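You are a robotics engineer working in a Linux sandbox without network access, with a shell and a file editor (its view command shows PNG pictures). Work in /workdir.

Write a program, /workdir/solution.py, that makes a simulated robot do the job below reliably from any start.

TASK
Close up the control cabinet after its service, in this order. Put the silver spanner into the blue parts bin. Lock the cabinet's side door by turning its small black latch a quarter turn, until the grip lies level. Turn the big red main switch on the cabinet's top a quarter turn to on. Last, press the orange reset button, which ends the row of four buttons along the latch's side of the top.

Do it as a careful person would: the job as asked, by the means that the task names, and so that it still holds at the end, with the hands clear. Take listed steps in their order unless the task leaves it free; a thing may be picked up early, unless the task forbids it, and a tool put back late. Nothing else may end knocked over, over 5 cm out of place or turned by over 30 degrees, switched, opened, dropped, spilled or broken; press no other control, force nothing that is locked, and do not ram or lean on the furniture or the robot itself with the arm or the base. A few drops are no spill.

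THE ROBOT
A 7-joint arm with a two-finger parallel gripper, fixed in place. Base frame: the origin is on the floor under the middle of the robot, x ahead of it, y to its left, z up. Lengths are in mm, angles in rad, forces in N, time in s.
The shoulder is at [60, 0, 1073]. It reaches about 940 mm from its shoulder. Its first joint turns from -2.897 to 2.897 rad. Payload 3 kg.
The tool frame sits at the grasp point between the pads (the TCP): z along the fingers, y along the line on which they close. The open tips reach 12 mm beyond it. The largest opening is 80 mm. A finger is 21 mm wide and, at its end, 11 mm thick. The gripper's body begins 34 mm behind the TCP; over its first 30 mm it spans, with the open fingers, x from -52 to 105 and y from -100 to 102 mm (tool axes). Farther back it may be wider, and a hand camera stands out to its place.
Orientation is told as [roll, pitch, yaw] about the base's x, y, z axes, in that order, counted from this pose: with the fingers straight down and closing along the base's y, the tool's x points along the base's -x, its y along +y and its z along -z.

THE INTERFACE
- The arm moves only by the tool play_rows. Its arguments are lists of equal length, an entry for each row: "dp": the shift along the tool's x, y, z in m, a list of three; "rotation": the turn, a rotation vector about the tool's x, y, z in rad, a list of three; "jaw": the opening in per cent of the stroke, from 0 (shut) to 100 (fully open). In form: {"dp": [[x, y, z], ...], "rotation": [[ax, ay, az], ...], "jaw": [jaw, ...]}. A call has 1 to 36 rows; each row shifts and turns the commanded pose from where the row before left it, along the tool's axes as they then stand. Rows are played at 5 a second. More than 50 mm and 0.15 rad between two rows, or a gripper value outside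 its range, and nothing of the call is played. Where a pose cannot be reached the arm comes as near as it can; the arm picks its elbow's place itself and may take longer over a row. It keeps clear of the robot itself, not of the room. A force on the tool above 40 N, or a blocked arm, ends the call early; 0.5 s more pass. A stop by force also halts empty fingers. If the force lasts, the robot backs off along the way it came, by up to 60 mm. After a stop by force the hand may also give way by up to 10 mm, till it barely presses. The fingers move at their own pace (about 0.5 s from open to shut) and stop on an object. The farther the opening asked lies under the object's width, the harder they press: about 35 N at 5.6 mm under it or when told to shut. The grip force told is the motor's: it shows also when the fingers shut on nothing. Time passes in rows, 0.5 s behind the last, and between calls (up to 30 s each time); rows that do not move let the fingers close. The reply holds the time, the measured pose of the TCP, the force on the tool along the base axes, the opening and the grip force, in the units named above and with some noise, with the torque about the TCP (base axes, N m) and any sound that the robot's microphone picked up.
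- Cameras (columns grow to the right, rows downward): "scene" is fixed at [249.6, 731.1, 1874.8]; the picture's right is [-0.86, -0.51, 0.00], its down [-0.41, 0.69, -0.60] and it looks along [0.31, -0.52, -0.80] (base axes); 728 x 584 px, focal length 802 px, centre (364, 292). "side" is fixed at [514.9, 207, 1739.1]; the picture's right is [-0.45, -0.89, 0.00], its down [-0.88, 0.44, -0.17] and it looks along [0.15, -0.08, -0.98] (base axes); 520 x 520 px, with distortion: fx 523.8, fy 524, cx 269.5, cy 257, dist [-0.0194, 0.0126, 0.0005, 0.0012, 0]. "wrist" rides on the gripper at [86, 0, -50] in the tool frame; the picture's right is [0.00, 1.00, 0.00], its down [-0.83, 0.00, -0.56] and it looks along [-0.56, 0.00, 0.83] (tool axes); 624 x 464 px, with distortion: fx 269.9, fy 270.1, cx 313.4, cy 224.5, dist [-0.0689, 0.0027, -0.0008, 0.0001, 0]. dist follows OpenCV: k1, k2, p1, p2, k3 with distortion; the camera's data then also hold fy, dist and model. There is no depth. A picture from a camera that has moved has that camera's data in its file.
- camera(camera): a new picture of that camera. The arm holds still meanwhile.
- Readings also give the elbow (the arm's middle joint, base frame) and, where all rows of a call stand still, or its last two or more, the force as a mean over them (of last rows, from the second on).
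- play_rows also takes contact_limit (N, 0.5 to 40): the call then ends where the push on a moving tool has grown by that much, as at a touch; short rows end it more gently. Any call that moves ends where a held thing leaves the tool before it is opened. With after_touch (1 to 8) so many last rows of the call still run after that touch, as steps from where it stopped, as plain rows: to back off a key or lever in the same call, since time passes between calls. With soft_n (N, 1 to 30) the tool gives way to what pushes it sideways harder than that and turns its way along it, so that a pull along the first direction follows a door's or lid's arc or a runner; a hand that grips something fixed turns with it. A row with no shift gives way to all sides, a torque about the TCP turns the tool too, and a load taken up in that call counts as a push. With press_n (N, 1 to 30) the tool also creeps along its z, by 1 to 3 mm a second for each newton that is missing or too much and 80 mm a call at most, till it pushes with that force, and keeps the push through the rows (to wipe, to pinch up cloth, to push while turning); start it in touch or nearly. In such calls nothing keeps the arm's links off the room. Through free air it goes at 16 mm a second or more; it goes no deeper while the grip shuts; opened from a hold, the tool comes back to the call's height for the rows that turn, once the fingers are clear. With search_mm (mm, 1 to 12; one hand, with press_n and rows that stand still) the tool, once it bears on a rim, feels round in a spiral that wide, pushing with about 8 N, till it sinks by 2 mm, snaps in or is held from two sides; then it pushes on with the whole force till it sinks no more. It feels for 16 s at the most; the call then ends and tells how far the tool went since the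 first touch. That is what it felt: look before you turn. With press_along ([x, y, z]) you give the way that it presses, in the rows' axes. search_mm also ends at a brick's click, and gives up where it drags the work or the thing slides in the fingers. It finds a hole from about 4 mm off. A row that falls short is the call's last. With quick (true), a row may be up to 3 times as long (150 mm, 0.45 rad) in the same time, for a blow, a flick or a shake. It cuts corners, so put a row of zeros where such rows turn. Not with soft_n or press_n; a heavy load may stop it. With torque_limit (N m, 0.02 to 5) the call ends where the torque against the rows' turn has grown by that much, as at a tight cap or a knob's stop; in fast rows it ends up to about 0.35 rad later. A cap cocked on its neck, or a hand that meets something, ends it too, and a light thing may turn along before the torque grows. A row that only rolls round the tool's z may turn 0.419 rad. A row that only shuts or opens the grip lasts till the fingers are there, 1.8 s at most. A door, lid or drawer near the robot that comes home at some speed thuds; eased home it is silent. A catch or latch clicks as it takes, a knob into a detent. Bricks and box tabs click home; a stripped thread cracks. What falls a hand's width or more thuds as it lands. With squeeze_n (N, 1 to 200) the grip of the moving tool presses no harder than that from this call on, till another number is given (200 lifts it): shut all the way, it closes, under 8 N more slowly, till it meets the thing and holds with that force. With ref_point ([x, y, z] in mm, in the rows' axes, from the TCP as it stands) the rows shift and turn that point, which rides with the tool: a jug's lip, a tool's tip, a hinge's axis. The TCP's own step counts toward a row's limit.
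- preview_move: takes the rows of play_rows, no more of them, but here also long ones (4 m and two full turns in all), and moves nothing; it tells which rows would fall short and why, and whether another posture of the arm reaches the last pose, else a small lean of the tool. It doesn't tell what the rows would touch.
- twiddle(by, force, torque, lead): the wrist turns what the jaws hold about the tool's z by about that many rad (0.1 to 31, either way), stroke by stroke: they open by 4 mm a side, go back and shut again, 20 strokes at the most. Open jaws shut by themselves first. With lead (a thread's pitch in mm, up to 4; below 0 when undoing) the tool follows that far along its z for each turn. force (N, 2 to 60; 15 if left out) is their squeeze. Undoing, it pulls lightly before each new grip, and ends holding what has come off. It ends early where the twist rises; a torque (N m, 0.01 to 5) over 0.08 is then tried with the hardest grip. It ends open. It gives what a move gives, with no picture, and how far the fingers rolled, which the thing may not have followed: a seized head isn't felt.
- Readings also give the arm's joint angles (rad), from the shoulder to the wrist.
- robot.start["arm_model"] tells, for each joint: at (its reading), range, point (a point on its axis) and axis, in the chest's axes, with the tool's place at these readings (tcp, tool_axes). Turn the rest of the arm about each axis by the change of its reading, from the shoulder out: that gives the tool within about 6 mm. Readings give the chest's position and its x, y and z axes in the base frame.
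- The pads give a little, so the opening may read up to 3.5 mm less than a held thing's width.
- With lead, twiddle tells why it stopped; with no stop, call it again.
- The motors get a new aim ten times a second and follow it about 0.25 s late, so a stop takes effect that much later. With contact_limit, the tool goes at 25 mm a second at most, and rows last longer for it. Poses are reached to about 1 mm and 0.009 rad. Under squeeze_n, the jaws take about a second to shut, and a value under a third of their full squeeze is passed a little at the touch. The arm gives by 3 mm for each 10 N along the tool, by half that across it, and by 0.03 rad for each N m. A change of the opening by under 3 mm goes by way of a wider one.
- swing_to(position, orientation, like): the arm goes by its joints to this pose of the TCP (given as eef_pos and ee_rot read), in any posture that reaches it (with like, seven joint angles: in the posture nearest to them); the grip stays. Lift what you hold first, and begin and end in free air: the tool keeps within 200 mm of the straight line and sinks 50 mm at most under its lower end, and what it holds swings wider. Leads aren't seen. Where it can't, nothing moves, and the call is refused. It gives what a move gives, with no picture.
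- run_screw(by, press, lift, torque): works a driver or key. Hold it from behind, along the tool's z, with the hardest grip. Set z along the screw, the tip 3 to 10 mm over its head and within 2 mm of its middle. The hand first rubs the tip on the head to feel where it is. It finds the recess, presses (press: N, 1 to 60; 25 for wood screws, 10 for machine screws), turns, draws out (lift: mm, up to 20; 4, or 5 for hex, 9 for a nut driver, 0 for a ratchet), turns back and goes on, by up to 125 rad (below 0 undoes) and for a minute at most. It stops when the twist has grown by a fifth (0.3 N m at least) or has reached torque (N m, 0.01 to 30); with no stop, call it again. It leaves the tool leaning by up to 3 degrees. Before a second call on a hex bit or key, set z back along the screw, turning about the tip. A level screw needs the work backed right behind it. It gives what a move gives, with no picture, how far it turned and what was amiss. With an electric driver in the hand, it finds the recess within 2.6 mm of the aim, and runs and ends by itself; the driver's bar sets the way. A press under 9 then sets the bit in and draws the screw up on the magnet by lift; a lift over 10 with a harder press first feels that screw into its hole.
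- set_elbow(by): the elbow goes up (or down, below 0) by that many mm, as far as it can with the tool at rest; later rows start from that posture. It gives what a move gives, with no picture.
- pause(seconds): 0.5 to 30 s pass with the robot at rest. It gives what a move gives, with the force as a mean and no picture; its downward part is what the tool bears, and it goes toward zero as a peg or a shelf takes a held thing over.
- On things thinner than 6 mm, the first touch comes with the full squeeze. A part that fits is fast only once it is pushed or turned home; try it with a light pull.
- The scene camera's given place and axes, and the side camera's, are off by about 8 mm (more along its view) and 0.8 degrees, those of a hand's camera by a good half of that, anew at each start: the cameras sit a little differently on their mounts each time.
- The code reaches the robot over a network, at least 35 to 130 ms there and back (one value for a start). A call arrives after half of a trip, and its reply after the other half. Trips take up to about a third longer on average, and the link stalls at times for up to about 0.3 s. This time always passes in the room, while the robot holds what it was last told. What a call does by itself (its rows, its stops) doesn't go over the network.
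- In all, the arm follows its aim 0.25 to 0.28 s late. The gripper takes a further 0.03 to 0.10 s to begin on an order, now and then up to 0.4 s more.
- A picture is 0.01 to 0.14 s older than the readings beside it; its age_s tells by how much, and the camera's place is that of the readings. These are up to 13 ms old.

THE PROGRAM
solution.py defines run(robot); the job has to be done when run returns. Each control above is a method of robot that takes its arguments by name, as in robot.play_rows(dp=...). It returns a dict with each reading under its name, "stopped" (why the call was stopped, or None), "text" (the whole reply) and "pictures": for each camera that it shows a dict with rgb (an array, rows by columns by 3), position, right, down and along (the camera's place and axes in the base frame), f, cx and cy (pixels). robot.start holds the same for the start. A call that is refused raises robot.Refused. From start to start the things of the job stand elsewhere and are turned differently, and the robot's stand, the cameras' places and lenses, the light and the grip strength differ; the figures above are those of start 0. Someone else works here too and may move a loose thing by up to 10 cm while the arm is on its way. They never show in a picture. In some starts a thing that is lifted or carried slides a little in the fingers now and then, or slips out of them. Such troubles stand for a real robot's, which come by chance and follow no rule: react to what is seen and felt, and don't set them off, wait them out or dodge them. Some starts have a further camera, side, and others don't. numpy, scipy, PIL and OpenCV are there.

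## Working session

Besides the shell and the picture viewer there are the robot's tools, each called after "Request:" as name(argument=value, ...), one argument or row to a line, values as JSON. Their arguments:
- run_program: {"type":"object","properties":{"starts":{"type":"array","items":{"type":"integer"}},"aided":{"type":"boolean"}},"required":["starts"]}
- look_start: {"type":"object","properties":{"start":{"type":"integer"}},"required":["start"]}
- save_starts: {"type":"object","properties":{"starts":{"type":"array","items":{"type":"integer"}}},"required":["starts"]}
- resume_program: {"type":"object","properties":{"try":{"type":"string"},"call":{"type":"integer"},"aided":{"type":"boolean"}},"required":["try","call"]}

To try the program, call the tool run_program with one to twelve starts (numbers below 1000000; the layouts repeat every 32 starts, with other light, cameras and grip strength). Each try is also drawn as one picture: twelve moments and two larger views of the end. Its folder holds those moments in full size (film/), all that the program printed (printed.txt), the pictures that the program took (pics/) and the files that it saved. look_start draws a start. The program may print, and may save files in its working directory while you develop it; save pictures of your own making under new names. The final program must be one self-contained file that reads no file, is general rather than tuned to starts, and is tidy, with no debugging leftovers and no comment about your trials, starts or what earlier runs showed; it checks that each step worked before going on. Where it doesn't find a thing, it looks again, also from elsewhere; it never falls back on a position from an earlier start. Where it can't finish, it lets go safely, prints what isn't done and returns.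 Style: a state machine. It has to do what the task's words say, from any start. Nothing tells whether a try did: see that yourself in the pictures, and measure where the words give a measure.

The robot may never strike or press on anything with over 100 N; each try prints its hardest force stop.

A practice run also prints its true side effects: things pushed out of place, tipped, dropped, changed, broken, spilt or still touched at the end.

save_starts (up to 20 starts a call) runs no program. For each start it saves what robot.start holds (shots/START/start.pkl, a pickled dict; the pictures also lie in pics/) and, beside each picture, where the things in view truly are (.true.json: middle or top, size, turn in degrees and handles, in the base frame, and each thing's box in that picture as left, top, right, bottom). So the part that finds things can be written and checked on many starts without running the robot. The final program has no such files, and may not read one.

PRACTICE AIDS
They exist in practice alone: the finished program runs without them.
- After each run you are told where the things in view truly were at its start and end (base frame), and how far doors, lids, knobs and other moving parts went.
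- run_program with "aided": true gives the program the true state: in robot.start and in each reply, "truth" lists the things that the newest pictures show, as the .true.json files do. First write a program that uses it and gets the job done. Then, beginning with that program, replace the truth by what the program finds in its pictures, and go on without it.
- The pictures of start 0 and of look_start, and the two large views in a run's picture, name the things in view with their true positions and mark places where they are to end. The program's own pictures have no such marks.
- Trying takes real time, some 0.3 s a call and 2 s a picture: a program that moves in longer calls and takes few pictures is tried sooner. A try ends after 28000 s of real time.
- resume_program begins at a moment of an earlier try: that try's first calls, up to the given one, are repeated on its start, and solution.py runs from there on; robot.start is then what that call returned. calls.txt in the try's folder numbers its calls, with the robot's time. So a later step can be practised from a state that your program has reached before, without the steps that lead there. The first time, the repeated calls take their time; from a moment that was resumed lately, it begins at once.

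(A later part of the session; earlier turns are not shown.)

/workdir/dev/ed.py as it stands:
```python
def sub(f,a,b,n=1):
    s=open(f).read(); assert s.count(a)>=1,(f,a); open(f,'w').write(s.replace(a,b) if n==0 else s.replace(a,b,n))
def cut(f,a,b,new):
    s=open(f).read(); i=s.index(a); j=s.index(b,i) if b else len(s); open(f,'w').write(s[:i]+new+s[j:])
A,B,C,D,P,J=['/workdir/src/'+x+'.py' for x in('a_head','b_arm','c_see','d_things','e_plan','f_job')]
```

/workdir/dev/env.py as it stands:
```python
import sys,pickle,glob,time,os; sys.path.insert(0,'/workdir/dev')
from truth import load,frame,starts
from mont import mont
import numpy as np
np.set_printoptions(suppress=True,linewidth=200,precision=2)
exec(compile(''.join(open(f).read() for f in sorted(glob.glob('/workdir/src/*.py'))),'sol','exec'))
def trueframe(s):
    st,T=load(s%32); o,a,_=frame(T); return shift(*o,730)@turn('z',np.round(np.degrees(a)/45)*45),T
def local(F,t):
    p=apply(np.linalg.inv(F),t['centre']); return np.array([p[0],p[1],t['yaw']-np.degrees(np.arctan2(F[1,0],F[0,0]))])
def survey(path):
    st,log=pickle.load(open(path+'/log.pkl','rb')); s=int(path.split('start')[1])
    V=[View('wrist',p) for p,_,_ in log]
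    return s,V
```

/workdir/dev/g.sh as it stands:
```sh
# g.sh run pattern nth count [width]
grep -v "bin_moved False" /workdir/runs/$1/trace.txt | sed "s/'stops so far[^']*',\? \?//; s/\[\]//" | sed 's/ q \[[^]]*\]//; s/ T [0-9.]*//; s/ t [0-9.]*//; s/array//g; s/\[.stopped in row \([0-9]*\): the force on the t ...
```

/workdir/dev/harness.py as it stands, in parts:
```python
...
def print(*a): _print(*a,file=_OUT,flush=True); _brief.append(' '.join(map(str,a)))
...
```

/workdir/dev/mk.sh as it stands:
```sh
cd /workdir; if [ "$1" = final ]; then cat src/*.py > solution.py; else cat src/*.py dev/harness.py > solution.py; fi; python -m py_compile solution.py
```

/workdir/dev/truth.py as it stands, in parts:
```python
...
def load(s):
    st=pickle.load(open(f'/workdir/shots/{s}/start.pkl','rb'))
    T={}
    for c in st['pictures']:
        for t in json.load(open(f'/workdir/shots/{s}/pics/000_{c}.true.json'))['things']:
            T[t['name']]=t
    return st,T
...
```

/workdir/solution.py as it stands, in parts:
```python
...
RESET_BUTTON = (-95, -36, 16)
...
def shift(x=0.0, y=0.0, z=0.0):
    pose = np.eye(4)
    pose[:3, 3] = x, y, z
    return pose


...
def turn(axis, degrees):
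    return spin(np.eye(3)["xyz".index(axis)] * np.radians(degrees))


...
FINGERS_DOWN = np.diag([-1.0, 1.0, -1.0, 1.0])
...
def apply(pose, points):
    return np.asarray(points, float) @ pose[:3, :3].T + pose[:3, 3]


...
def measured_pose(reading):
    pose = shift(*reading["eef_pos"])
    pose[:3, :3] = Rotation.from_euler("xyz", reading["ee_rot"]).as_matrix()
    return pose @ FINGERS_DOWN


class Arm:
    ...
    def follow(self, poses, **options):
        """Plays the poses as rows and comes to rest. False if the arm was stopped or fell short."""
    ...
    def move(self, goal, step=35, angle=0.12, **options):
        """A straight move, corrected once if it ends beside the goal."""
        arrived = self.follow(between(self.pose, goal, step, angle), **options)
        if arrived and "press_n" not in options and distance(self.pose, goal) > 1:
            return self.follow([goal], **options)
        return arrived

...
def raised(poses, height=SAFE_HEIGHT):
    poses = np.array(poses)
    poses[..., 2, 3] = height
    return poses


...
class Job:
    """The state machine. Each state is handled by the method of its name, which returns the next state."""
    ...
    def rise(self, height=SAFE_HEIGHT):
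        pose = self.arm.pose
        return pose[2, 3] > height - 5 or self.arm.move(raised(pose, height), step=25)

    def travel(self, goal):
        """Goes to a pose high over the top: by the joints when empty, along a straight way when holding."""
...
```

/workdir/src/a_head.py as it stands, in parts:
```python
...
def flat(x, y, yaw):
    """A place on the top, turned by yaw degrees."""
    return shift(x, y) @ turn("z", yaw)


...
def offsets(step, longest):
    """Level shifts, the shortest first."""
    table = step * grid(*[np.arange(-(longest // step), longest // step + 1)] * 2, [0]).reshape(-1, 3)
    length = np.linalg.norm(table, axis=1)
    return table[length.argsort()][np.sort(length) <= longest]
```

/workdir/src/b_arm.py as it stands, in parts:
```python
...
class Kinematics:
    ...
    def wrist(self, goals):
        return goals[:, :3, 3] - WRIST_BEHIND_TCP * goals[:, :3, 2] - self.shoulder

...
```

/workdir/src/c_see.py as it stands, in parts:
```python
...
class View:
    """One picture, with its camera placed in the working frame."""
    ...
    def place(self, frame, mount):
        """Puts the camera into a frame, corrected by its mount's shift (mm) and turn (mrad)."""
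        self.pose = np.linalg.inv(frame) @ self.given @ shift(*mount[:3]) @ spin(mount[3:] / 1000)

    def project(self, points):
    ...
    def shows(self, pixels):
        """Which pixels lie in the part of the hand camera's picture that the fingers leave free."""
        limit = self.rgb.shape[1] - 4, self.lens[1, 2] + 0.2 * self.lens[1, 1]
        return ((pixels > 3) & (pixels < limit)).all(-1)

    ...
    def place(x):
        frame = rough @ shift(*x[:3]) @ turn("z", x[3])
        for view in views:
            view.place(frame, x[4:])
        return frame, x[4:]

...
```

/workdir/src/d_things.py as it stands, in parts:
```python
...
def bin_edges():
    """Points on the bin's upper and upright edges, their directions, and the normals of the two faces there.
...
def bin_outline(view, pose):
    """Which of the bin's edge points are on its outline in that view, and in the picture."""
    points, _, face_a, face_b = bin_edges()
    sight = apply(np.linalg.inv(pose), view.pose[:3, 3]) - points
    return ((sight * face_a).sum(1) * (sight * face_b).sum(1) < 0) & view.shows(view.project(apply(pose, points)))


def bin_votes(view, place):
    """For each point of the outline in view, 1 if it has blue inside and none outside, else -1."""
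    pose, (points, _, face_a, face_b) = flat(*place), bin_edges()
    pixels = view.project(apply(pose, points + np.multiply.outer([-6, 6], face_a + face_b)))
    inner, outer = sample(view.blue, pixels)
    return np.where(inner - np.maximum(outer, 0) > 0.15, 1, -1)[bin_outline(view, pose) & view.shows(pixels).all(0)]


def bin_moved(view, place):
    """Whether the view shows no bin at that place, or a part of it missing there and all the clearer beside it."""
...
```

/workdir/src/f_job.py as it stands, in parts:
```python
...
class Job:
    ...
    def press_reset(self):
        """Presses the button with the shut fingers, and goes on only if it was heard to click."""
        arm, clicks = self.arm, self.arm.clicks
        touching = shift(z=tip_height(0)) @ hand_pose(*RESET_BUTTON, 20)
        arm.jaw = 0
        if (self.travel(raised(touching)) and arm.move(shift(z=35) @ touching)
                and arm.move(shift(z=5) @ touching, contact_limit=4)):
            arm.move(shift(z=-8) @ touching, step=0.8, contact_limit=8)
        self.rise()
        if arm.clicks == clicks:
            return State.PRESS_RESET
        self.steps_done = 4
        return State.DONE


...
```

```bash
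cd /workdir; for r in 028_start0 028_start1 028_start2 028_start5 028_start7; do echo == $r; awk '/^PRESS_RESET/{p=1} p' runs/$r/trace.txt | sed 's/ q \[[^]]*\]//' | cut -c1-330 | tail -4; done; ls runs/034_start231; cat runs/034_start231/calls.txt | awk '{printf "%s ", $0; if(NR%6==0)print ""}' | cut -c1-220
```

```text
== 028_start0
      play_ 2 {'contact_limit': 4} [-94.6 -36.2  33.8] F [0.2, -0.4, 0.0] T 0.03 open 0.0 G 27.2 t 180.6  
      play_ 18 {'contact_limit': 8} [-94.6 -36.   26.3] F [-0.5, 0.2, 3.7] T 0.05 open 0.0 G 26.5 t 184.2 ['heard: click', "stopped in row 15: the force on the tool changed by as much as was asked; the commanded pose now lies on the row's line, as far al"] 
      play_ 9  [-96.  -35.6 213.9] F [0.7, 1.1, 0.9] T 0.04 open 0.0 G 27.2 t 186.6  
The cabinet is closed up.
== 028_start1
      play_ 2 {'contact_limit': 4} [-94.3 -35.4  33.5] F [-1.0, 0.3, 0.5] T 0.03 open 0.1 t 195.2  
      play_ 18 {'contact_limit': 8} [-95.  -35.7  27.2] F [-0.9, 0.0, 3.0] T 0.06 open 0.1 t 198.7 ['heard: click', "stopped in row 14: the force on the tool changed by as much as was asked; the commanded pose now lies on the row's line, as far al"] 
      play_ 9  [-94.9 -36.2 216.4] F [0.6, 0.3, 0.2] T 0.03 open 0.1 t 201.2  
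The cabinet is closed up.
== 028_start2
      play_ 2 {'contact_limit': 4} [-95.9 -35.5  33.8] F [0.3, -0.3, -0.3] T 0.02 open 0.2 G 33.0 t 204.8  
      play_ 18 {'contact_limit': 8} [-94.9 -36.3  27.5] F [-0.7, 0.7, 2.9] T 0.02 open 0.2 G 32.8 t 208.0 ['heard: click', "stopped in row 13: the force on the tool changed by as much as was asked; the commanded pose now lies on the row's line, as far al"] 
      play_ 9  [-95.6 -36.  214.4] F [-0.1, -0.4, -0.2] T 0.04 open 0.2 G 33.0 t 210.4  
The cabinet is closed up.
== 028_start5
      play_ 2 {'contact_limit': 4} [-94.4 -37.   32.8] F [0.0, -0.3, 0.0] T 0.04 open 0.0 G 13.6 t 258.1  
      play_ 18 {'contact_limit': 8} [-93.2 -36.5  26.1] F [-0.6, -1.0, 3.2] T 0.02 open 0.0 G 13.6 t 261.4 ['heard: click', "stopped in row 13: the force on the tool changed by as much as was asked; the commanded pose now lies on the row's line, as far al"] 
      play_ 9  [-92.4 -37.5 214.5] F [-0.2, 0.3, 0.5] T 0.04 open 0.0 G 13.6 t 263.9  
The cabinet is closed up.
== 028_start7
      play_ 18 {'contact_limit': 8} [-94.9 -35.9  25.8] F [-0.9, -0.1, 2.1] T 0.03 open 0.0 t 200.9 ['heard: click', "stopped in row 15: the force on the tool changed by as much as was asked; the commanded pose now lies on the row's line, as far al"] 
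      play_ 9  [-94.  -38.1 215.6] F [0.1, -0.9, -0.4] T 0.05 open 0.0 t 203.3  
      play_ 2  [-95.1 -35.3 214.6] F [-0.4, 0.7, 0.4] T 0.02 open 0.0 t 204.2  
The cabinet is closed up.
calls.txt
film
film.png
pics
printed.txt
solution.py
1 3.3 s swing_to 2 4.3 s play_rows 3 4.3 s camera 4 6.6 s swing_to 5 7.6 s play_rows 6 7.6 s camera 
7 10.0 s swing_to 8 10.9 s play_rows 9 11.0 s camera 10 14.3 s swing_to 11 15.3 s play_rows 12 15.3 s camera 
13 17.8 s swing_to 14 18.8 s play_rows 15 18.8 s camera 16 21.5 s swing_to 17 22.5 s play_rows 18 22.5 s camera 
19 42.6 s swing_to 20 43.9 s play_rows 21 44.0 s camera 22 50.3 s play_rows 23 50.3 s camera 24 53.4 s play_rows 
25 54.3 s play_rows 26 57.6 s play_rows 27 60.5 s play_rows 28 62.9 s play_rows 29 63.9 s play_rows 30 65.8 s swing_to 
31 66.7 s play_rows 32 66.8 s camera 33 70.6 s swing_to 34 71.5 s play_rows 35 71.6 s camera 36 74.5 s swing_to 
37 75.4 s play_rows 38 75.5 s camera 39 77.9 s swing_to 40 78.9 s play_rows 41 78.9 s camera 42 81.7 s swing_to 
43 82.7 s play_rows 44 82.7 s camera 45 96.2 s swing_to 46 97.3 s play_rows 47 97.4 s camera 48 104.0 s play_rows 
49 105.0 s play_rows 50 105.0 s camera 51 108.1 s play_rows 52 110.5 s play_rows 53 110.6 s camera 54 111.8 s play_rows 
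55 113.4 s play_rows 56 114.3 s play_rows 57 120.2 s play_rows 58 120.2 s camera 59 124.7 s play_rows 60 125.7 s play_rows 
61 126.8 s play_rows 62 128.7 s play_rows 63 130.6 s swing_to 64 131.6 s play_rows 65 131.6 s camera 66 137.1 s swing_to 
67 138.2 s play_rows 68 140.6 s swing_to 69 141.6 s play_rows 70 144.6 s play_rows 71 144.6 s camera 72 145.7 s play_rows 
73 147.7 s play_rows 74 152.2 s play_rows 75 153.6 s play_rows 76 156.9 s play_rows 77 157.9 s play_rows 78 159.8 s play_rows 
79 160.8 s play_rows 80 161.9 s play_rows 81 161.9 s camera 82 165.3 s play_rows 83 166.2 s play_rows 84 170.9 s swing_to 
85 171.9 s play_rows 86 173.8 s play_rows 87 173.9 s camera 88 175.0 s play_rows 89 177.9 s play_rows 90 178.8 s play_rows 
91 179.8 s play_rows 92 185.1 s play_rows 93 186.7 s play_rows 94 187.9 s play_rows 95 188.8 s play_rows 96 188.8 s camera 
97 191.0 s play_rows 98 192.5 s swing_to 99 193.4 s play_rows 100 195.2 s play_rows 101 196.2 s play_rows 102 198.1 s play_rows 
103 201.3 s play_rows 104 203.7 s play_rows 
```

View /workdir/runs/034_start231/film.png

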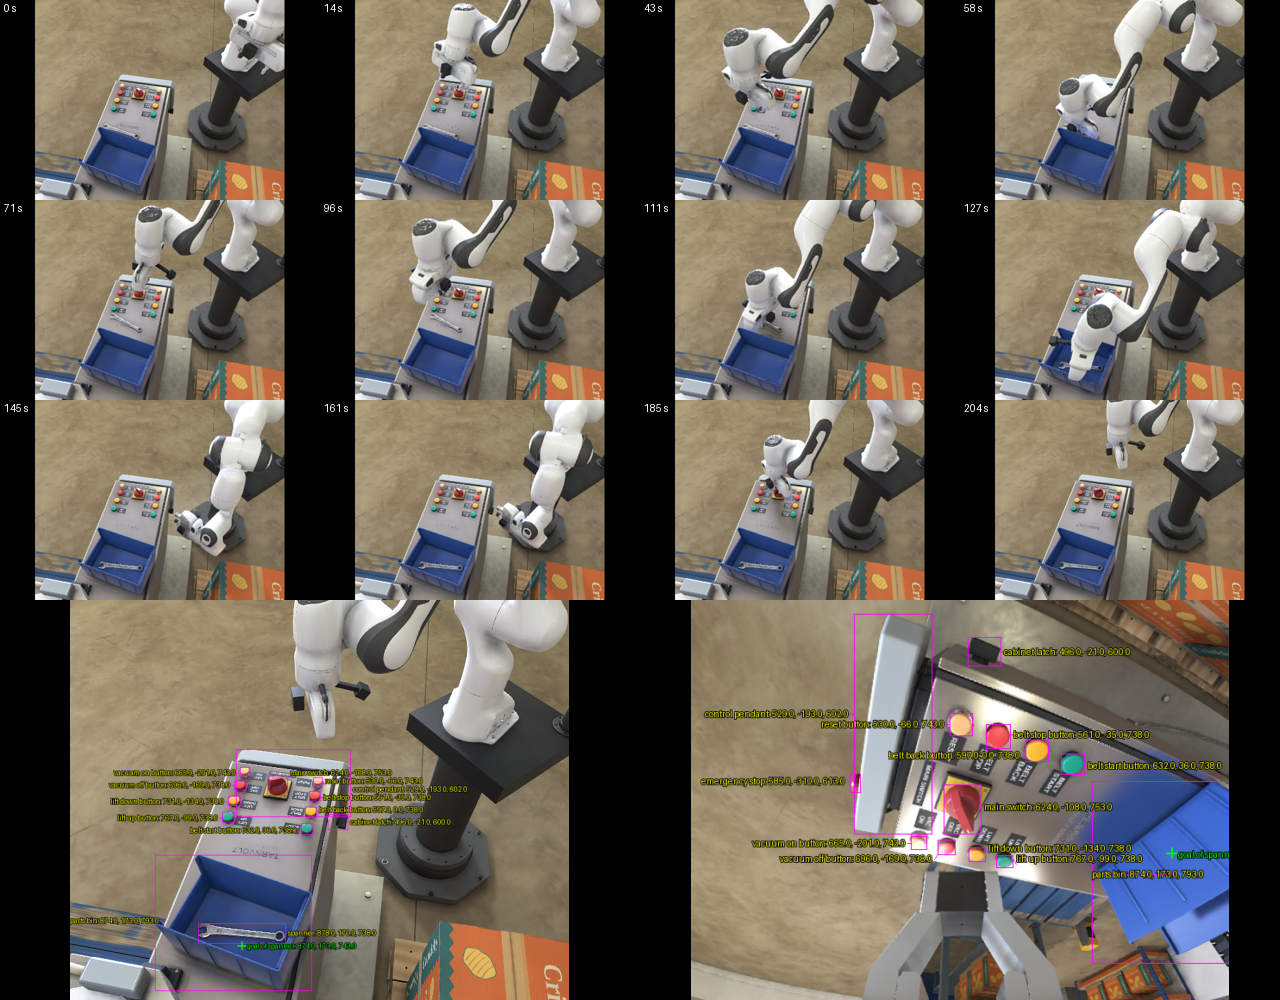

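```bash
cd /workdir; ls runs/034_start231/pics | tail -8; cat shots/0/pics/*scene*.true.json 2>/dev/null | python -c "
import json,sys
d=json.load(sys.stdin)
for t in (d if isinstance(d,list) else d.get('things',d)):
    if 'reset' in str(t) or 'belt stop' in str(t): print(t)
" ; python - <<'EOF'
import cv2,glob,numpy as np
fs=sorted(glob.glob('/workdir/runs/034_start231/pics/*wrist.png'))
print(fs[-6:])
ims=[cv2.imread(f) for f in (fs[-1],fs[-2],fs[2],fs[3])]
cv2.imwrite('/workdir/dev/v.jpg',np.vstack([np.hstack(ims[:2]),np.hstack(ims[2:])]))
EOF
```

```text
087_wrist.json
087_wrist.png
099_wrist.json
099_wrist.png
106_wrist.json
106_wrist.png
116_wrist.json
116_wrist.png
{'name': 'reset button', 'centre': [530.0, 75.0, 743.0], 'handles': [[530.0, 75.0, 747.0]], 'moves': 'slides', 'axis': [0.0, 0.0, -1.0], 'now': -0.0, 'shut_open': [0.0, 4.0], 'box': [416, 371, 430, 384]}
{'name': 'belt stop button', 'centre': [561.0, 106.0, 738.0], 'handles': [[561.0, 106.0, 742.0]], 'moves': 'slides', 'axis': [0.0, 0.0, -1.0], 'now': -0.0, 'shut_open': [0.0, 4.0], 'box': [389, 377, 405, 393]}
['/workdir/runs/034_start231/pics/071_wrist.png', '/workdir/runs/034_start231/pics/079_wrist.png', '/workdir/runs/034_start231/pics/087_wrist.png', '/workdir/runs/034_start231/pics/099_wrist.png', '/workdir/runs/034_start231/pics/106_wrist.png', '/workdir/runs/034_start231/pics/116_wrist.png']
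```

View /workdir/dev/v.jpg

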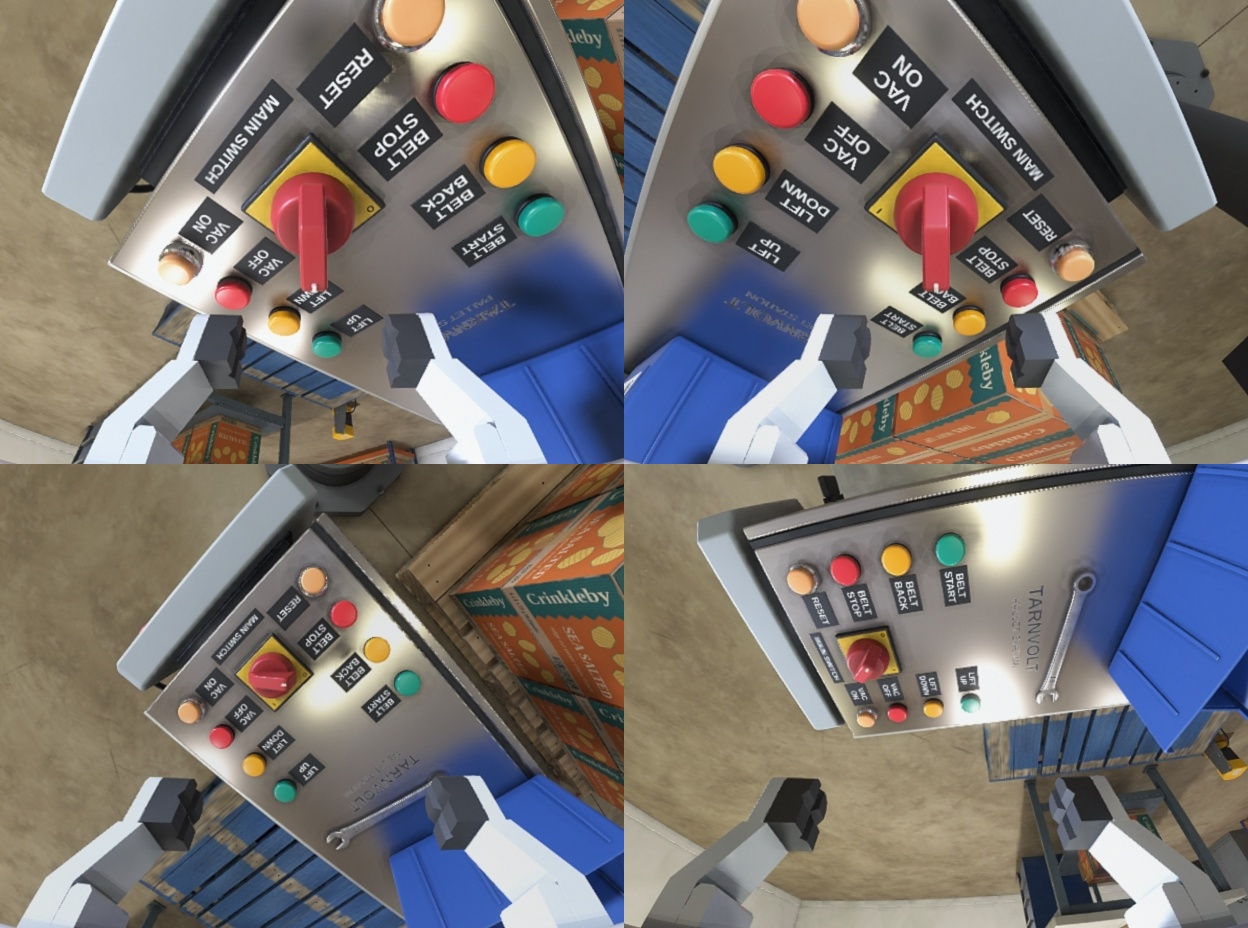

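```bash
cd /workdir; cp solution.py dev/final_v1.py; cat > dev/x_btn.py <<'EOF'

def run(robot):
    if 'arm_model' not in robot.start: robot.start['arm_model']=_pk.load(open('/workdir/shots/231/start.pkl','rb'))['arm_model']
    J=Job(robot); arm=J.arm
    T={t['name']:t for t in robot.start['truth']}
    c=np.array(T['reset button']['handles'][0]); b=np.array(T['belt start button']['centre'])
    yaw=np.degrees(np.arctan2(b[1]-c[1],b[0]-c[0]))-90
    arm.frame=shift(*c)@turn('z',yaw)@shift(95,36,-16)
    arm.jaw=0
    for name,tilt,tip in (('upright',np.eye(4),(0,0,12)),('edge15',turn('y',-15),(10.5,0,12)),('edge-15',turn('y',15),(-10.5,0,12))):
        R=turn('z',20)@tilt@FINGERS_DOWN
        pts=np.array([(x,y,12) for x in(-10.5,10.5) for y in(-11,11)]); z=apply(R,pts)[:,2]; tip=pts[z<z.min()+.1].mean(0)
        touching=shift(*RESET_BUTTON)@R@shift(*-tip)
        J.travel(raised(touching)); arm.move(shift(z=35)@touching); arm.move(shift(z=3)@touching,contact_limit=4)
        _print(name,tip)
        for d in (0,1,2,3,4,5,6,7,8,9):
            arm.follow([shift(z=-d)@touching]); r=arm.reading
            n=[t['now'] for t in r['truth'] if t['name']=='reset button']
            p=np.linalg.inv(arm.frame)@measured_pose(r)
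            _print(' ',d,(p[:3,3]-touching[:3,3]).round(1),r['ft_force'],n,'click' if 'click' in r['text'] else '',r['stopped'] or '')
            if r['ft_force'][2]>14: break
        J.rise()
EOF
sh dev/mk.sh; cat dev/x_btn.py >> solution.py; python -m py_compile solution.py; ls shots | tr '\n' ' '; sed -i 's#shots/231/#shots/7/#' solution.py dev/x_btn.py
```

```text
0 1 10 105 11 12 13 14 15 16 17 18 19 2 20 21 22 23 24 25 26 27 28 29 3 30 31 32 33 4 41 42 49 5 50 6 7 73 8 9 
```

Request:
resume_program(
  try="034_start231",
  call=96,
  aided=true,
)

```text
start 231: the program ran to its end; ended at 246 s after 47 calls; force stops 0; side effects: none; picture: runs/035_start231/film.png
truly, at the start (base frame, mm): spanner middle [800.0, 27.0, 734.0], turned -54.0 degrees; parts bin middle [873.0, 171.0, 792.0], turned 34.0 degrees; cabinet latch middle [498.0, -19.0, 602.0], turned to -0.0 degrees (shut 0.0, open 90.0); main switch middle [623.0, -107.0, 753.0], turned to 0.0 degrees (shut 0.0, open 90.0); reset button middle [530.0, -66.0, 743.0], slid to -0.0 (shut 0.0, open 4.0)
truly, at the end (base frame, mm): spanner middle [875.0, 173.0, 738.0], turned -40.0 degrees; parts bin middle [874.0, 173.0, 793.0], turned 35.0 degrees; cabinet latch middle [496.0, -21.0, 600.0], turned to 89.9 degrees (shut 0.0, open 90.0); main switch middle [624.0, -108.0, 753.0], turned to 90.0 degrees (shut 0.0, open 90.0); reset button middle [530.0, -66.0, 743.0], slid to -0.0 (shut 0.0, open 4.0); belt stop button middle [561.0, -35.0, 738.0], slid to -0.0 (shut 0.0, open 4.0); belt back button middle [597.0, 0.0, 738.0], slid to -0.0 (shut 0.0, open 4.0); belt start button middle [632.0, 36.0, 738.0], slid to -0.0 (shut 0.0, open 4.0); vacuum on button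 middle [665.0, -201.0, 743.0], slid to -0.0 (shut 0.0, open 4.0); vacuum off button middle [696.0, -169.0, 738.0], slid to -0.0 (shut 0.0, open 4.0); lift down button middle [731.0, -134.0, 738.0], slid to -0.0 (shut 0.0, open 4.0); lift up button middle [767.0, -99.0, 738.0], slid to -0.0 (shut 0.0, open 4.0); control pendant middle [529.0, -193.0, 602.0], turned -45.0 degrees; emergency stop middle [585.0, -310.0, 613.0], slid to 0.0 (shut 0.0, open 7.0)
truly, parts that move: cabinet latch turns from 0 (shut) to 90 (open) degrees: -0 at the start, -0 to 89.9 on the way, 89.9 at the end; main switch turns from 0 (shut) to 90 (open) degrees: 0 at the start, 0 to 90 on the way, 90 at the end; reset button slides from 0 (shut) to 4 (open) mm: -0 at the start, -0 to 4 on the way, -0 at the end; belt stop button slides from 0 (shut) to 4 (open) mm: -0 at the start, -0 to -0 on the way, -0 at the end; belt back button slides from 0 (shut) to 4 (open) mm: -0 at the start, -0 to -0 on the way, -0 at the end; vacuum off button slides from 0 (shut) to 4 (open) mm: -0 at the start, -0 to -0 on the way, -0 at the end; lift down button slides from 0 (shut) to 4 (open) mm: -0 at the start, -0 to -0 on the way, -0 at the end; vacuum on button slides from 0 (shut) to 4 (open) mm: -0 at the start, -0 to -0 on the way, -0 at the end
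upright [ 0.  0. 12.]
  0 [ 0.1 -0.6  0.5] [-0.4, 0.2, 0.6] [-0.0]  
  1 [ 0.4 -0.5 -0.1] [-0.5, 1.1, 2.3] [0.2]  
  2 [ 0.2  0.1 -0.5] [-0.6, -0.2, 1.4] [0.6]  
  3 [-0.1  0.  -2.1] [-1.7, -0.3, 2.5] [1.9]  
  4 [ 0.   0.  -2.9] [0.7, 0.1, 2.2] [2.8] click 
  5 [ 0.1  0.1 -4.1] [-0.9, 0.4, 3.9] [4.0]  
  6 [ 0.1  0.1 -4.2] [-2.3, 0.4, 4.4] [4.0]  
  7 [ 0.1  0.1 -4.2] [-1.9, -1.0, 4.9] [4.0]  
  8 [ 0.1  0.1 -4.2] [-2.6, 0.8, 10.3] [4.0]  
  9 [ 0.   0.  -4.3] [-2.4, 2.8, 12.5] [4.0]  
edge15 [10.5  0.  12. ]
  0 [-0.7  1.5  0.8] [-0.3, -0.3, 0.6] [-0.0]  
  1 [0.3 1.3 0.1] [1.1, 0.7, 2.0] [-0.0]  
  2 [ 0.3  1.  -1. ] [0.2, 0.2, 3.5] [0.9]  
  3 [ 0.5  1.1 -2.2] [-0.1, -0.9, 3.0] [1.9]  
  4 [ 0.5  1.  -2.1] [1.0, 1.2, 2.1] [1.8]  
  5 [-0.  -0.2 -4.3] [0.7, 1.3, 4.5] [4.0] click 
  6 [-0.  -0.2 -4.4] [0.2, 1.3, 8.0] [4.0]  
  7 [-0.  -0.2 -4.5] [-0.5, 1.3, 10.4] [4.0]  
  8 [-0.  -0.2 -4.5] [-1.0, 1.1, 11.8] [4.0]  
  9 [-0.1 -0.3 -4.5] [0.1, 0.3, 14.5] [4.0]  
edge-15 [-10.5   0.   12. ]
  0 [-0.2 -1.3  0.4] [-0.6, 0.0, 0.0] [-0.0]  
  1 [-0.2 -0.3  0.1] [-1.1, -0.7, 0.8] [-0.0]  
  2 [-0.4 -0.5 -1.5] [-0.7, 0.1, 3.7] [1.3]  
  3 [-0.2 -0.4 -2.5] [-0.2, -0.6, 3.5] [2.4] click 
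  4 [-0.5 -0.4 -3.6] [-0.4, 0.8, 4.3] [3.4]  
  5 [-0.2 -0.4 -4.1] [-0.6, -0.9, 4.9] [4.0]  
  6 [-0.1 -0.5 -4.2] [-3.1, 0.6, 6.8] [4.0]  
  7 [-0.1 -0.5 -4.3] [-4.1, 1.6, 10.0] [4.0]  
  8 [-0.1 -0.5 -4.3] [-5.2, 2.4, 12.1] [4.0]  
  9 [-0.1 -0.5 -4.4] [-6.2, 2.2, 15.3] [4.0]
```

```bash
cd /workdir; python - <<'EOF'
import sys; sys.path.insert(0,'dev')
from ed import *
sub(J,"arm.move(shift(z=-8) @ touching, step=0.8, contact_limit=8)","arm.move(shift(z=-7) @ touching, step=0.8, contact_limit=18)")
sub(J,"Presses the button with the shut fingers, and","Presses the button home with the shut fingers, and")
EOF
sh dev/mk.sh
```

```text
(no output)
```

Request:
run_program(
  starts=[231,232],
  aided=true,
)

```text
start 231: the program ran to its end; ended at 283 s after 140 calls; force stops 1, the hardest at 40 N; side effects: none; picture: runs/036_start231/film.png
truly, at the start (base frame, mm): spanner middle [800.0, 27.0, 734.0], turned -54.0 degrees; parts bin middle [873.0, 171.0, 792.0], turned 34.0 degrees; cabinet latch middle [498.0, -19.0, 602.0], turned to -0.0 degrees (shut 0.0, open 90.0); main switch middle [623.0, -107.0, 753.0], turned to 0.0 degrees (shut 0.0, open 90.0); reset button middle [530.0, -66.0, 743.0], slid to -0.0 (shut 0.0, open 4.0)
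truly, at the end (base frame, mm): spanner middle [876.0, 171.0, 738.0], turned -41.0 degrees; parts bin middle [874.0, 173.0, 793.0], turned 35.0 degrees; cabinet latch middle [496.0, -21.0, 600.0], turned to 90.0 degrees (shut 0.0, open 90.0); main switch middle [624.0, -108.0, 753.0], turned to 90.0 degrees (shut 0.0, open 90.0); reset button middle [530.0, -66.0, 743.0], slid to -0.0 (shut 0.0, open 4.0); belt stop button middle [561.0, -35.0, 738.0], slid to -0.0 (shut 0.0, open 4.0); belt back button middle [597.0, 0.0, 738.0], slid to -0.0 (shut 0.0, open 4.0); belt start button middle [632.0, 36.0, 738.0], slid to -0.0 (shut 0.0, open 4.0); vacuum on button middle [665.0, -201.0, 743.0], slid to -0.0 (shut 0.0, open 4.0); vacuum off button middle [696.0, -169.0, 738.0], slid to -0.0 (shut 0.0, open 4.0); lift down button middle [731.0, -134.0, 738.0], slid to -0.0 (shut 0.0, open 4.0); lift up button middle [767.0, -99.0, 738.0], slid to -0.0 (shut 0.0, open 4.0); control pendant middle [529.0, -193.0, 602.0], turned -45.0 degrees; emergency stop middle [585.0, -310.0, 613.0], slid to 0.0 (shut 0.0, open 7.0)
truly, parts that move: cabinet latch turns from 0 (shut) to 90 (open) degrees: -0 at the start, -0 to 90 on the way, 90 at the end; main switch turns from 0 (shut) to 90 (open) degrees: 0 at the start, 0 to 90 on the way, 90 at the end; reset button slides from 0 (shut) to 4 (open) mm: -0 at the start, -0 to 4 on the way, -0 at the end; belt stop button slides from 0 (shut) to 4 (open) mm: -0 at the start, -0 to -0 on the way, -0 at the end; belt back button slides from 0 (shut) to 4 (open) mm: -0 at the start, -0 to -0 on the way, -0 at the end; vacuum off button slides from 0 (shut) to 4 (open) mm: -0 at the start, -0 to -0 on the way, -0 at the end; lift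 down button slides from 0 (shut) to 4 (open) mm: -0 at the start, -0 to -0 on the way, -0 at the end; vacuum on button slides from 0 (shut) to 4 (open) mm: -0 at the start, -0 to -0 on the way, -0 at the end
.. DRAG [ner49] SURVEY CHOOSE GRASP STOW CHECK_BIN SURVEY CHOOSE GRASP STOW [ner93] CHECK_BIN ..ok

start 232: the program ran to its end; ended at 237 s after 110 calls; force stops 0; side effects: none; picture: runs/036_start232/film.png
truly, at the start (base frame, mm): spanner middle [693.0, 510.0, 734.0], turned 0.0 degrees; parts bin middle [644.0, 685.0, 792.0], turned -126.0 degrees; cabinet latch middle [516.0, 288.0, 602.0], turned to 0.0 degrees (shut 0.0, open 90.0); main switch middle [666.0, 315.0, 753.0], turned to 0.0 degrees (shut 0.0, open 90.0); reset button middle [572.0, 278.0, 743.0], slid to -0.0 (shut 0.0, open 4.0); belt stop button middle [572.0, 322.0, 738.0], slid to -0.0 (shut 0.0, open 4.0)
truly, at the end (base frame, mm): spanner middle [641.0, 676.0, 738.0], turned -42.0 degrees; parts bin middle [644.0, 685.0, 793.0], turned -126.0 degrees; cabinet latch middle [516.0, 286.0, 600.0], turned to 89.9 degrees (shut 0.0, open 90.0); main switch middle [668.0, 315.0, 753.0], turned to 90.0 degrees (shut 0.0, open 90.0); reset button middle [572.0, 278.0, 743.0], slid to -0.0 (shut 0.0, open 4.0); belt stop button middle [572.0, 322.0, 738.0], slid to -0.0 (shut 0.0, open 4.0); belt back button middle [572.0, 372.0, 738.0], slid to -0.0 (shut 0.0, open 4.0); belt start button middle [572.0, 422.0, 738.0], slid to -0.0 (shut 0.0, open 4.0); vacuum on button middle [762.0, 278.0, 743.0], slid to -0.0 (shut 0.0, open 4.0); vacuum off button middle [762.0, 322.0, 738.0], slid to -0.0 (shut 0.0, open 4.0); lift down button middle [762.0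, 372.0, 738.0], slid to -0.0 (shut 0.0, open 4.0); lift up button middle [762.0, 422.0, 738.0], slid to -0.0 (shut 0.0, open 4.0); control pendant middle [661.0, 188.0, 602.0], turned 0.0 degrees; pendant power button middle [783.0, 166.0, 667.0], slid to -0.0 (shut 0.0, open 3.0); emergency stop middle [783.0, 144.0, 613.0], slid to 0.0 (shut 0.0, open 7.0)
truly, parts that move: cabinet latch turns from 0 (shut) to 90 (open) degrees: 0 at the start, 0 to 89.9 on the way, 89.9 at the end; main switch turns from 0 (shut) to 90 (open) degrees: 0 at the start, 0 to 90 on the way, 90 at the end; reset button slides from 0 (shut) to 4 (open) mm: -0 at the start, -0 to 4 on the way, -0 at the end; belt stop button slides from 0 (shut) to 4 (open) mm: -0 at the start, -0 to -0 on the way, -0 at the end; vacuum off button slides from 0 (shut) to 4 (open) mm: -0 at the start, -0 to -0 on the way, -0 at the end; vacuum on button slides from 0 (shut) to 4 (open) mm: -0 at the start, -0 to -0 on the way, -0 at the end; lift down button slides from 0 (shut) to 4 (open) mm: -0 at the start, -0 to -0 on the way, -0 at the end; belt back button slides from 0 (shut) to 4 (open) mm: -0 at the start, -0 to -0 on the way, -0 at the end
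.. DRAG [ner68] SURVEY CHOOSE GRASP STOW STOW STOW [ner131] THUD CHECK_BIN ..ok
```

```bash
cd /workdir; grep -n "limit at 40\|above 40\|exceed" runs/036_start231/trace.txt | head -3 | cut -c1-420; sh dev/g.sh 036_start231 ^DRAG 1 64 230; echo; sh dev/g.sh 036_start232 ^GRASP 1 50 230
```

```text
78:      play_ 2 {'squeeze_n': 20} [ 19.5 171.7  11.8] F [-0.6, 1.0, 1.0] T 0.03 open 13.9 q [-0.   0.9  0.   1.5 -0.   0.7 -2. ] t 121.3 ['stops so far: 1, the hardest at 40 N', 'stopped in row 1: the force on the tool passed its limit at 40 N (the readings are from after the stop); the commanded pose is now'] 
DRAG
 pic 6 ('spanner', ([ 30., 221., 4., -9., 1.])) ('parts bin', ([-20., 375., 62., 79., 0.]))
 find_spanner (([ 29., 221., 349.]), 4.0, 0.65, 1.0)
 play_ 5 {'cl': 5} [ 30.4 219.8 84. ] F [-0.2, 0.5, -0.7] open 0.0 G 15.7 
 find_spanner (([ 29., 221., 349.]), 4.0, 0.81, 1.0)
 play_ 3 {'cl': 5} [ 30. 220. 32.5] F [-0.4, 0.9, 0.5] open 0.0 G 15.7 
 play_ 16 {'cl': 3} [ 29.5 219.7 17.8] F [-0.1, -0.3, 1.0] open 0.0 G 16.0 TOUCH15 
 play_ 12 {'press_n': 6} [ 18.8 171.2 17.9] F [1.0, 0.7, 4.9] open 0.0 G 16.0 MOVED spanner [-41. -27. 0.]
 play_ 9 [ 19.3 170.4 211.4] F [-0.9, 0.4, 0.4] open 0.0 G 15.5 
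SURVEY
 pic 8 ('spanner', ([ 20., 173., 4., -17., 1.])) ('parts bin', ([-21., 377., 63., 80., 0.]))
 find_bin [-20.59 376.5 79.96]
 find_spanner (([ 19. , 172. , 341.5]), 4.0, 0.68, 1.0)
CHOOSE
 plan_for ('GRASP', ([ 21.84, 171.05, 12. ]), ([ 0., 0., -1.]), None)
GRASP
 find_spanner (([ 17., 173., 342.]), 4.0, 0.6, 1.0)
 play_ 6 {'cl': 5} [ 22.7 171.7 71.4] F [-1.0, 0.1, 0.1] open 29.9 
 find_spanner (([ 22., 172., 342.]), 4.0, 0.73, 0.59)
 play_ 3 {'cl': 5} [ 23.8 170.5 18.2] F [1.0, 0.4, 0.2] open 29.9 
 play_ 2 {'cl': 5} [ 21.3 171. 19.2] F [-1.0, -1.2, -1.1] open 29.9 
 play_ 11 {'cl': 3} [ 20.1 171.2 11.9] F [0.3, 0.7, 0.3] open 29.9 TOUCH10 
 find_spanner (([ 23. , 172. , 341.5]), 4.0, 0.68, 0.3)
 play_ 2 {'squeeze_n': 20} [ 19.5 171.7 11.8] F [-0.6, 1.0, 1.0] open 13.9 ['stopped in row 1: the force on the tool passed its limit at 40 N (the readings are from after the stop)] 
 play_ 2 {'squeeze_n': 20} [ 19.9 171.7 11.8] F [-0.4, 1.5, 0.7] open 13.0 G 17.5 
 play_ 2 {'squeeze_n': 20} [ 19.9 171.7 11.8] F [0.2, -0.5, 0.3] open 13.0 G 16.9 
STOW
 play_ 22 [ 20.9 171.3 145.4] F [0.6, 0.3, 2.2] open 0.1 G 4.3 ['stopped in row 8: the held thing left the tool] inhand [ -2. -0. 142.] vs [-1. -0. 8.] tilt 1 vs 0
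CHECK_BIN
 play_ 4 [ 19.7 171.8 214.4] F [-0.5, -0.9, 0.2] open 40.1 
 pic 16 ('spanner', ([ 19., 173., 4., -17., 1.])) ('parts bin', ([-21., 377., 63., 80., 0.]))
 spanner_in_bin False
SURVEY
 find_bin [-20.3 376.44 79.87]
 find_spanner (([ 20., 170., 342.]), 4.0, 0.71, 1.0)
CHOOSE
 plan_for ('GRASP', ([ 22.85, 169.07, 12. ]), ([ 0., 0., -1.]), None)
GRASP
 find_spanner (([ 16., 172., 342.]), 4.0, 0.6, 1.0)
 play_ 6 {'cl': 5} [ 22.6 170.1 70.2] F [-0.7, 0.2, -0.1] open 30.0 
 play_ 2 {'cl': 5} [ 23.3 168.7 72.7] F [0.0, 0.3, 0.0] open 30.0 
 find_spanner (([ 20., 171., 342.]), 4.0, 0.69, 0.59)
 play_ 3 {'cl': 5} [ 23.1 168. 20.2] F [-0.2, 0.0, 0.5] open 30.0 
 play_ 11 {'cl': 3} [ 22.7 168.3 12. ] F [-0.9, 0.4, 0.6] open 30.0 TOUCH11 
 find_spanner (([ 22. , 171. , 341.5]), 4.0, 0.67, 0.27)
 play_ 2 {'squeeze_n': 20} [ 22.9 168.7 12.1] F [0.1, 0.2, -0.4] open 13.2 G 16.2 
 play_ 2 {'squeeze_n': 20} [ 22.9 168.7 12.1] F [-0.1, 0.2, 0.6] open 13.2 G 16.4 
STOW
 play_ 21 [-20.2 377. 197. ] F [0.1, 0.0, -0.1] open 13.2 G 16.8 inhand [-4. -1. 8.] vs [-3. -1. 8.] tilt 20 vs 20
 pic 25 ('spanner', ([-22., 378., 187., 4., 20.])) ('parts bin', ([-21., 377., 63., 80., 0.]))
 play_ 4 {'cl': 4} [-21.2 376.2 110.5] F [0.3, -0.3, -1.1] open 13.2 G 16.3 inhand [-4. -1. 9.] vs [-3. -1. 8.] tilt 20 vs 20
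 play_ 2 [-21.2 376.2 110.5] F [-0.1, 0.5, -0.1] open 40.2 MOVED spanner [ 3. -3. -93.]
CHECK_BIN
 play_ 6 [-19.6 377. 214. ] F [0.1, 0.7, 0.0] open 40.2 
 pic 26 ('spanner', ([-18., 377., 8., 4., 1.])) ('parts bin', ([-21., 377., 62., 80., 0.]))
 spanner_in_bin True
RETURN_BIN
REACH_LATCH
 play_ 12 [-203.9 7.6 -141.7] F [0.5, -0.7, -0.7] open 48.5 
TURN_LATCH
 read_grip 0.0
 play_ 2 {'cl': 6} [-175.8 0.9 -141.6] F [0.4, 0.3, 0.5] open 48.5 
 play_ 20 {'cl': 10} [-175.6 -22.1 -143.1] F [2.0, 2.5, 3.7] open 49.3 
 play_ 2 {'cl': 6} [-179. -25.2 -130.9] F [0.0, 0.8, 0.2] open 48.0 

GRASP
 pic 13 ('spanner', ([-32., 160., 5., 1., 1.])) ('parts bin', ([ -23., 371., 63., -126., 0.]))
 find_spanner (([-34. , 158. , -0.5]), 4.0, 0.82, 1.0)
 play_ 6 {'cl': 5} [-36.5 159.8 74.1] F [0.2, 0.6, -1.0] open 30.2 
 find_spanner (([-30., 159., 0.]), 4.0, 0.81, 0.56)
 play_ 3 {'cl': 5} [-36.6 158.7 20.5] F [0.4, -0.4, -0.4] open 30.2 
 play_ 11 {'cl': 3} [-36.7 159. 14.5] F [-0.1, 1.3, 0.4] open 30.2 TOUCH8 
 find_spanner (([-30. , 158. , 0.5]), 4.0, 0.76, 0.34)
 play_ 2 {'squeeze_n': 20} [-36.7 159. 14.4] F [-0.2, 0.4, 0.0] open 12.9 G 16.1 
 play_ 2 {'squeeze_n': 20} [-36.7 159. 14.4] F [0.7, -0.9, -0.1] open 12.9 G 16.2 
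STOW
 play_ 22 [-32.5 359.2 199.4] F [-0.3, -0.7, 0.0] open 12.9 G 16.4 inhand [ 3. -1. 11.] vs [ 1. -0. 10.] tilt 41 vs 40
 pic 16 ('spanner', ([-27., 364., 191., -23., 41.])) ('parts bin', ([ -23., 371., 63., -126., 0.]))
 bin_moved True
 play_ 26 [-110.1 290.4 310.6] F [0.4, 0.1, -0.8] open 12.9 G 15.9 inhand [ 3. -1. 10.] vs [ 1. -0. 10.] tilt 26 vs 25
 pic 17 ('spanner', ([-110., 289., 300., -154., 26.])) ('parts bin', ([ -23., 371., 63., -126., 0.]))
 play_ 14 [-25.2 216.3 350.7] F [-0.3, -0.2, -1.0] open 12.9 G 16.6 inhand [ 3. -1. 11.] vs [ 1. -0. 10.] tilt 21 vs 20
 pic 18 ('spanner', ([-25., 215., 340., -95., 21.])) ('parts bin', ([ -23., 371., 63., -126., 0.]))
 find_bin [-23.17 371.91 233.76]
STOW
 play_ 25 [-33. 359. 210.5] F [-0.4, -0.9, -0.3] open 12.9 G 16.8 inhand [ 3. -1. 11.] vs [ 1. -0. 10.] tilt 45 vs 45
 pic 19 ('spanner', ([-30., 364., 201., 143., 45.])) ('parts bin', ([ -23., 371., 63., -126., 0.]))
 bin_moved True
 play_ 13 [-82.8 266.8 325.3] F [0.0, -0.1, -0.7] open 12.9 G 16.1 inhand [ 3. -1. 11.] vs [ 1. -0. 10.] tilt 26 vs 25
 pic 20 ('spanner', ([ -83., 266., 315., -169., 26.])) ('parts bin', ([ -23., 371., 63., -126., 0.]))
 play_ 14 [-13.8 181. 365.2] F [0.1, -0.6, 0.0] open 12.9 G 16.3 inhand [ 3. -1. 11.] vs [ 1. -0. 10.] tilt 20 vs 20
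 pic 21 ('spanner', ([ -14., 179., 354., -109., 20.])) ('parts bin', ([ -23., 371., 63., -126., 0.]))
 find_bin [-23.26 372.67 233.86]
STOW
 play_ 16 [-33.3 358.9 188.1] F [0.4, 0.3, -0.7] open 12.9 G 16.8 inhand [ 3. -1. 11.] vs [ 1. -0. 10.] tilt 36 vs 36
 pic 22 ('spanner', ([-26., 360., 180., -47., 36.])) ('parts bin', ([ -23., 371., 63., -126., 0.]))
 play_ 3 {'cl': 4} [-33.8 358.6 147.6] F [-0.7, -0.6, -0.3] open 12.9 G 16.7 inhand [ 3. -1. 10.] vs [ 1. -0. 10.] tilt 36 vs 36
 play_ 2 [-33.9 358.7 147.7] F [0.1, -0.9, -0.5] open 39.9 ['heard: thud'] MOVED spanner [ 0. 2. -131.]
CHECK_BIN
 play_ 4 [-32.5 358.8 215.9] F [-0.3, 0.4, -0.5] open 39.9 
 pic 23 ('spanner', ([-26., 362., 9., -42., 1.])) ('parts bin', ([ -23., 371., 63., -126., 0.]))
 spanner_in_bin True
RETURN_BIN
REACH_LATCH
 play_ 12 [-203.3 10.3 -142.2] F [-0.4, 0.2, 0.8] open 47.9 
TURN_LATCH
 read_grip -3.0
 play_ 2 {'cl': 6} [-175.2 1.2 -141.6] F [0.3, -0.8, 0.8] open 47.9 
 play_ 20 {'cl': 10} [-175.5 -22.4 -142.2] F [-0.4, 2.1, 4.5] open 48.9 
 play_ 2 {'cl': 6} [-179.4 -26.2 -130. ] F [-1.1, -0.3, -0.1] open 47.8 
 play_ 2 {'squeeze_n': 15} [-178.8 -26.6 -129.2] F [-1.5, -1.7, 4.7] open 10.1 G 16.9 
 play_ 2 {'squeeze_n': 15} [-178.8 -26.6 -129.2] F [-0.8, -0.7, 4.9] open 10.1 G 16.7 
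 play_ 3 [-203.2 10.7 -141.8] F [0.6, 0.2, 0.0] open 48.0 
TURN_LATCH
 pic 25 ('spanner', ([-26., 362., 9., -42., 1.])) ('parts bin', ([ -23., 371., 64., -126., 0.]))
```

```bash
cd /workdir; cat dev/pics.py; cat > dev/t14.py <<'EOF'
import sys,pickle,numpy as np,cv2
sys.path.insert(0,'/workdir')
src=''.join(open(f'/workdir/src/{x}.py').read() for x in('a_head','b_arm','c_see','d_things','e_plan','f_job')); exec(src)
L=pickle.load(open(sys.argv[1]+'/log.pkl','rb')); ims=[]
for k in map(int,sys.argv[2:]):
    e=L[k]; v=View(e['pic']); v.place(e['frame'],e['mount']); place=e['bin']
    pose,(points,_,fa,fb)=flat(*place),bin_edges()
    px=v.project(apply(pose,points+np.multiply.outer([-6,6],fa+fb)))
    m=bin_outline(v,pose)&v.shows(px).all(0); votes=bin_votes(v,place)
    im=cv2.cvtColor(v.rgb,cv2.COLOR_RGB2BGR).copy()
    for a,b,w in zip(px[0][m],px[1][m],votes): cv2.line(im,tuple(map(int,a)),tuple(map(int,b)),(0,255,0) if w>0 else (0,0,255),2)
    ways=[w for w in offsets(8,80) if np.linalg.norm(w)>15]; s=[bin_votes(v,place+w).sum() for w in ways]
    print(k,len(votes),votes.sum(),max(s),ways[int(np.argmax(s))],bin_moved(v,place)); ims.append(im)
cv2.imwrite('/workdir/dev/v.jpg',np.hstack(ims))
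EOF
OMP_NUM_THREADS=1 python dev/t14.py runs/036_start232 16 19
```

```text
from env import *
L=pickle.load(open(sys.argv[1]+'/log.pkl','rb')); ims=[]
for k in map(int,sys.argv[2:]):
    e=L[k]; v=View(e['pic']); v.place(e['frame'],e['mount']); im=v.rgb.copy()
    if e['bin'] is not None:
        for p in v.project(apply(flat(*e['bin']),list(bin_edges())[0])): cv2.circle(im,tuple(p.astype(int).tolist()),1,(255,255,0),-1)
    if e['spanner'] is not None:
        o=LYING_FLAT.points[::2]; o=np.column_stack([o.real,o.imag,0*o.real+4])
        for p in v.project(apply(flat(*e['spanner']) if e['held'] is None else e['pose']@e['held'],o)): cv2.circle(im,tuple(p.astype(int).tolist()),0,(255,0,0),-1)
    cv2.putText(im,f"{k} {e['state']}",(5,20),0,.6,(255,0,255),2); ims.append(im)
cv2.imwrite('dev/v.jpg',mont(ims,2 if len(ims)<5 else 3,None if len(ims)<5 else 1560)[...,::-1])
16 28 -4 13 [16 -8  0] True
19 27 -3 8 [-24  24   0] True
```

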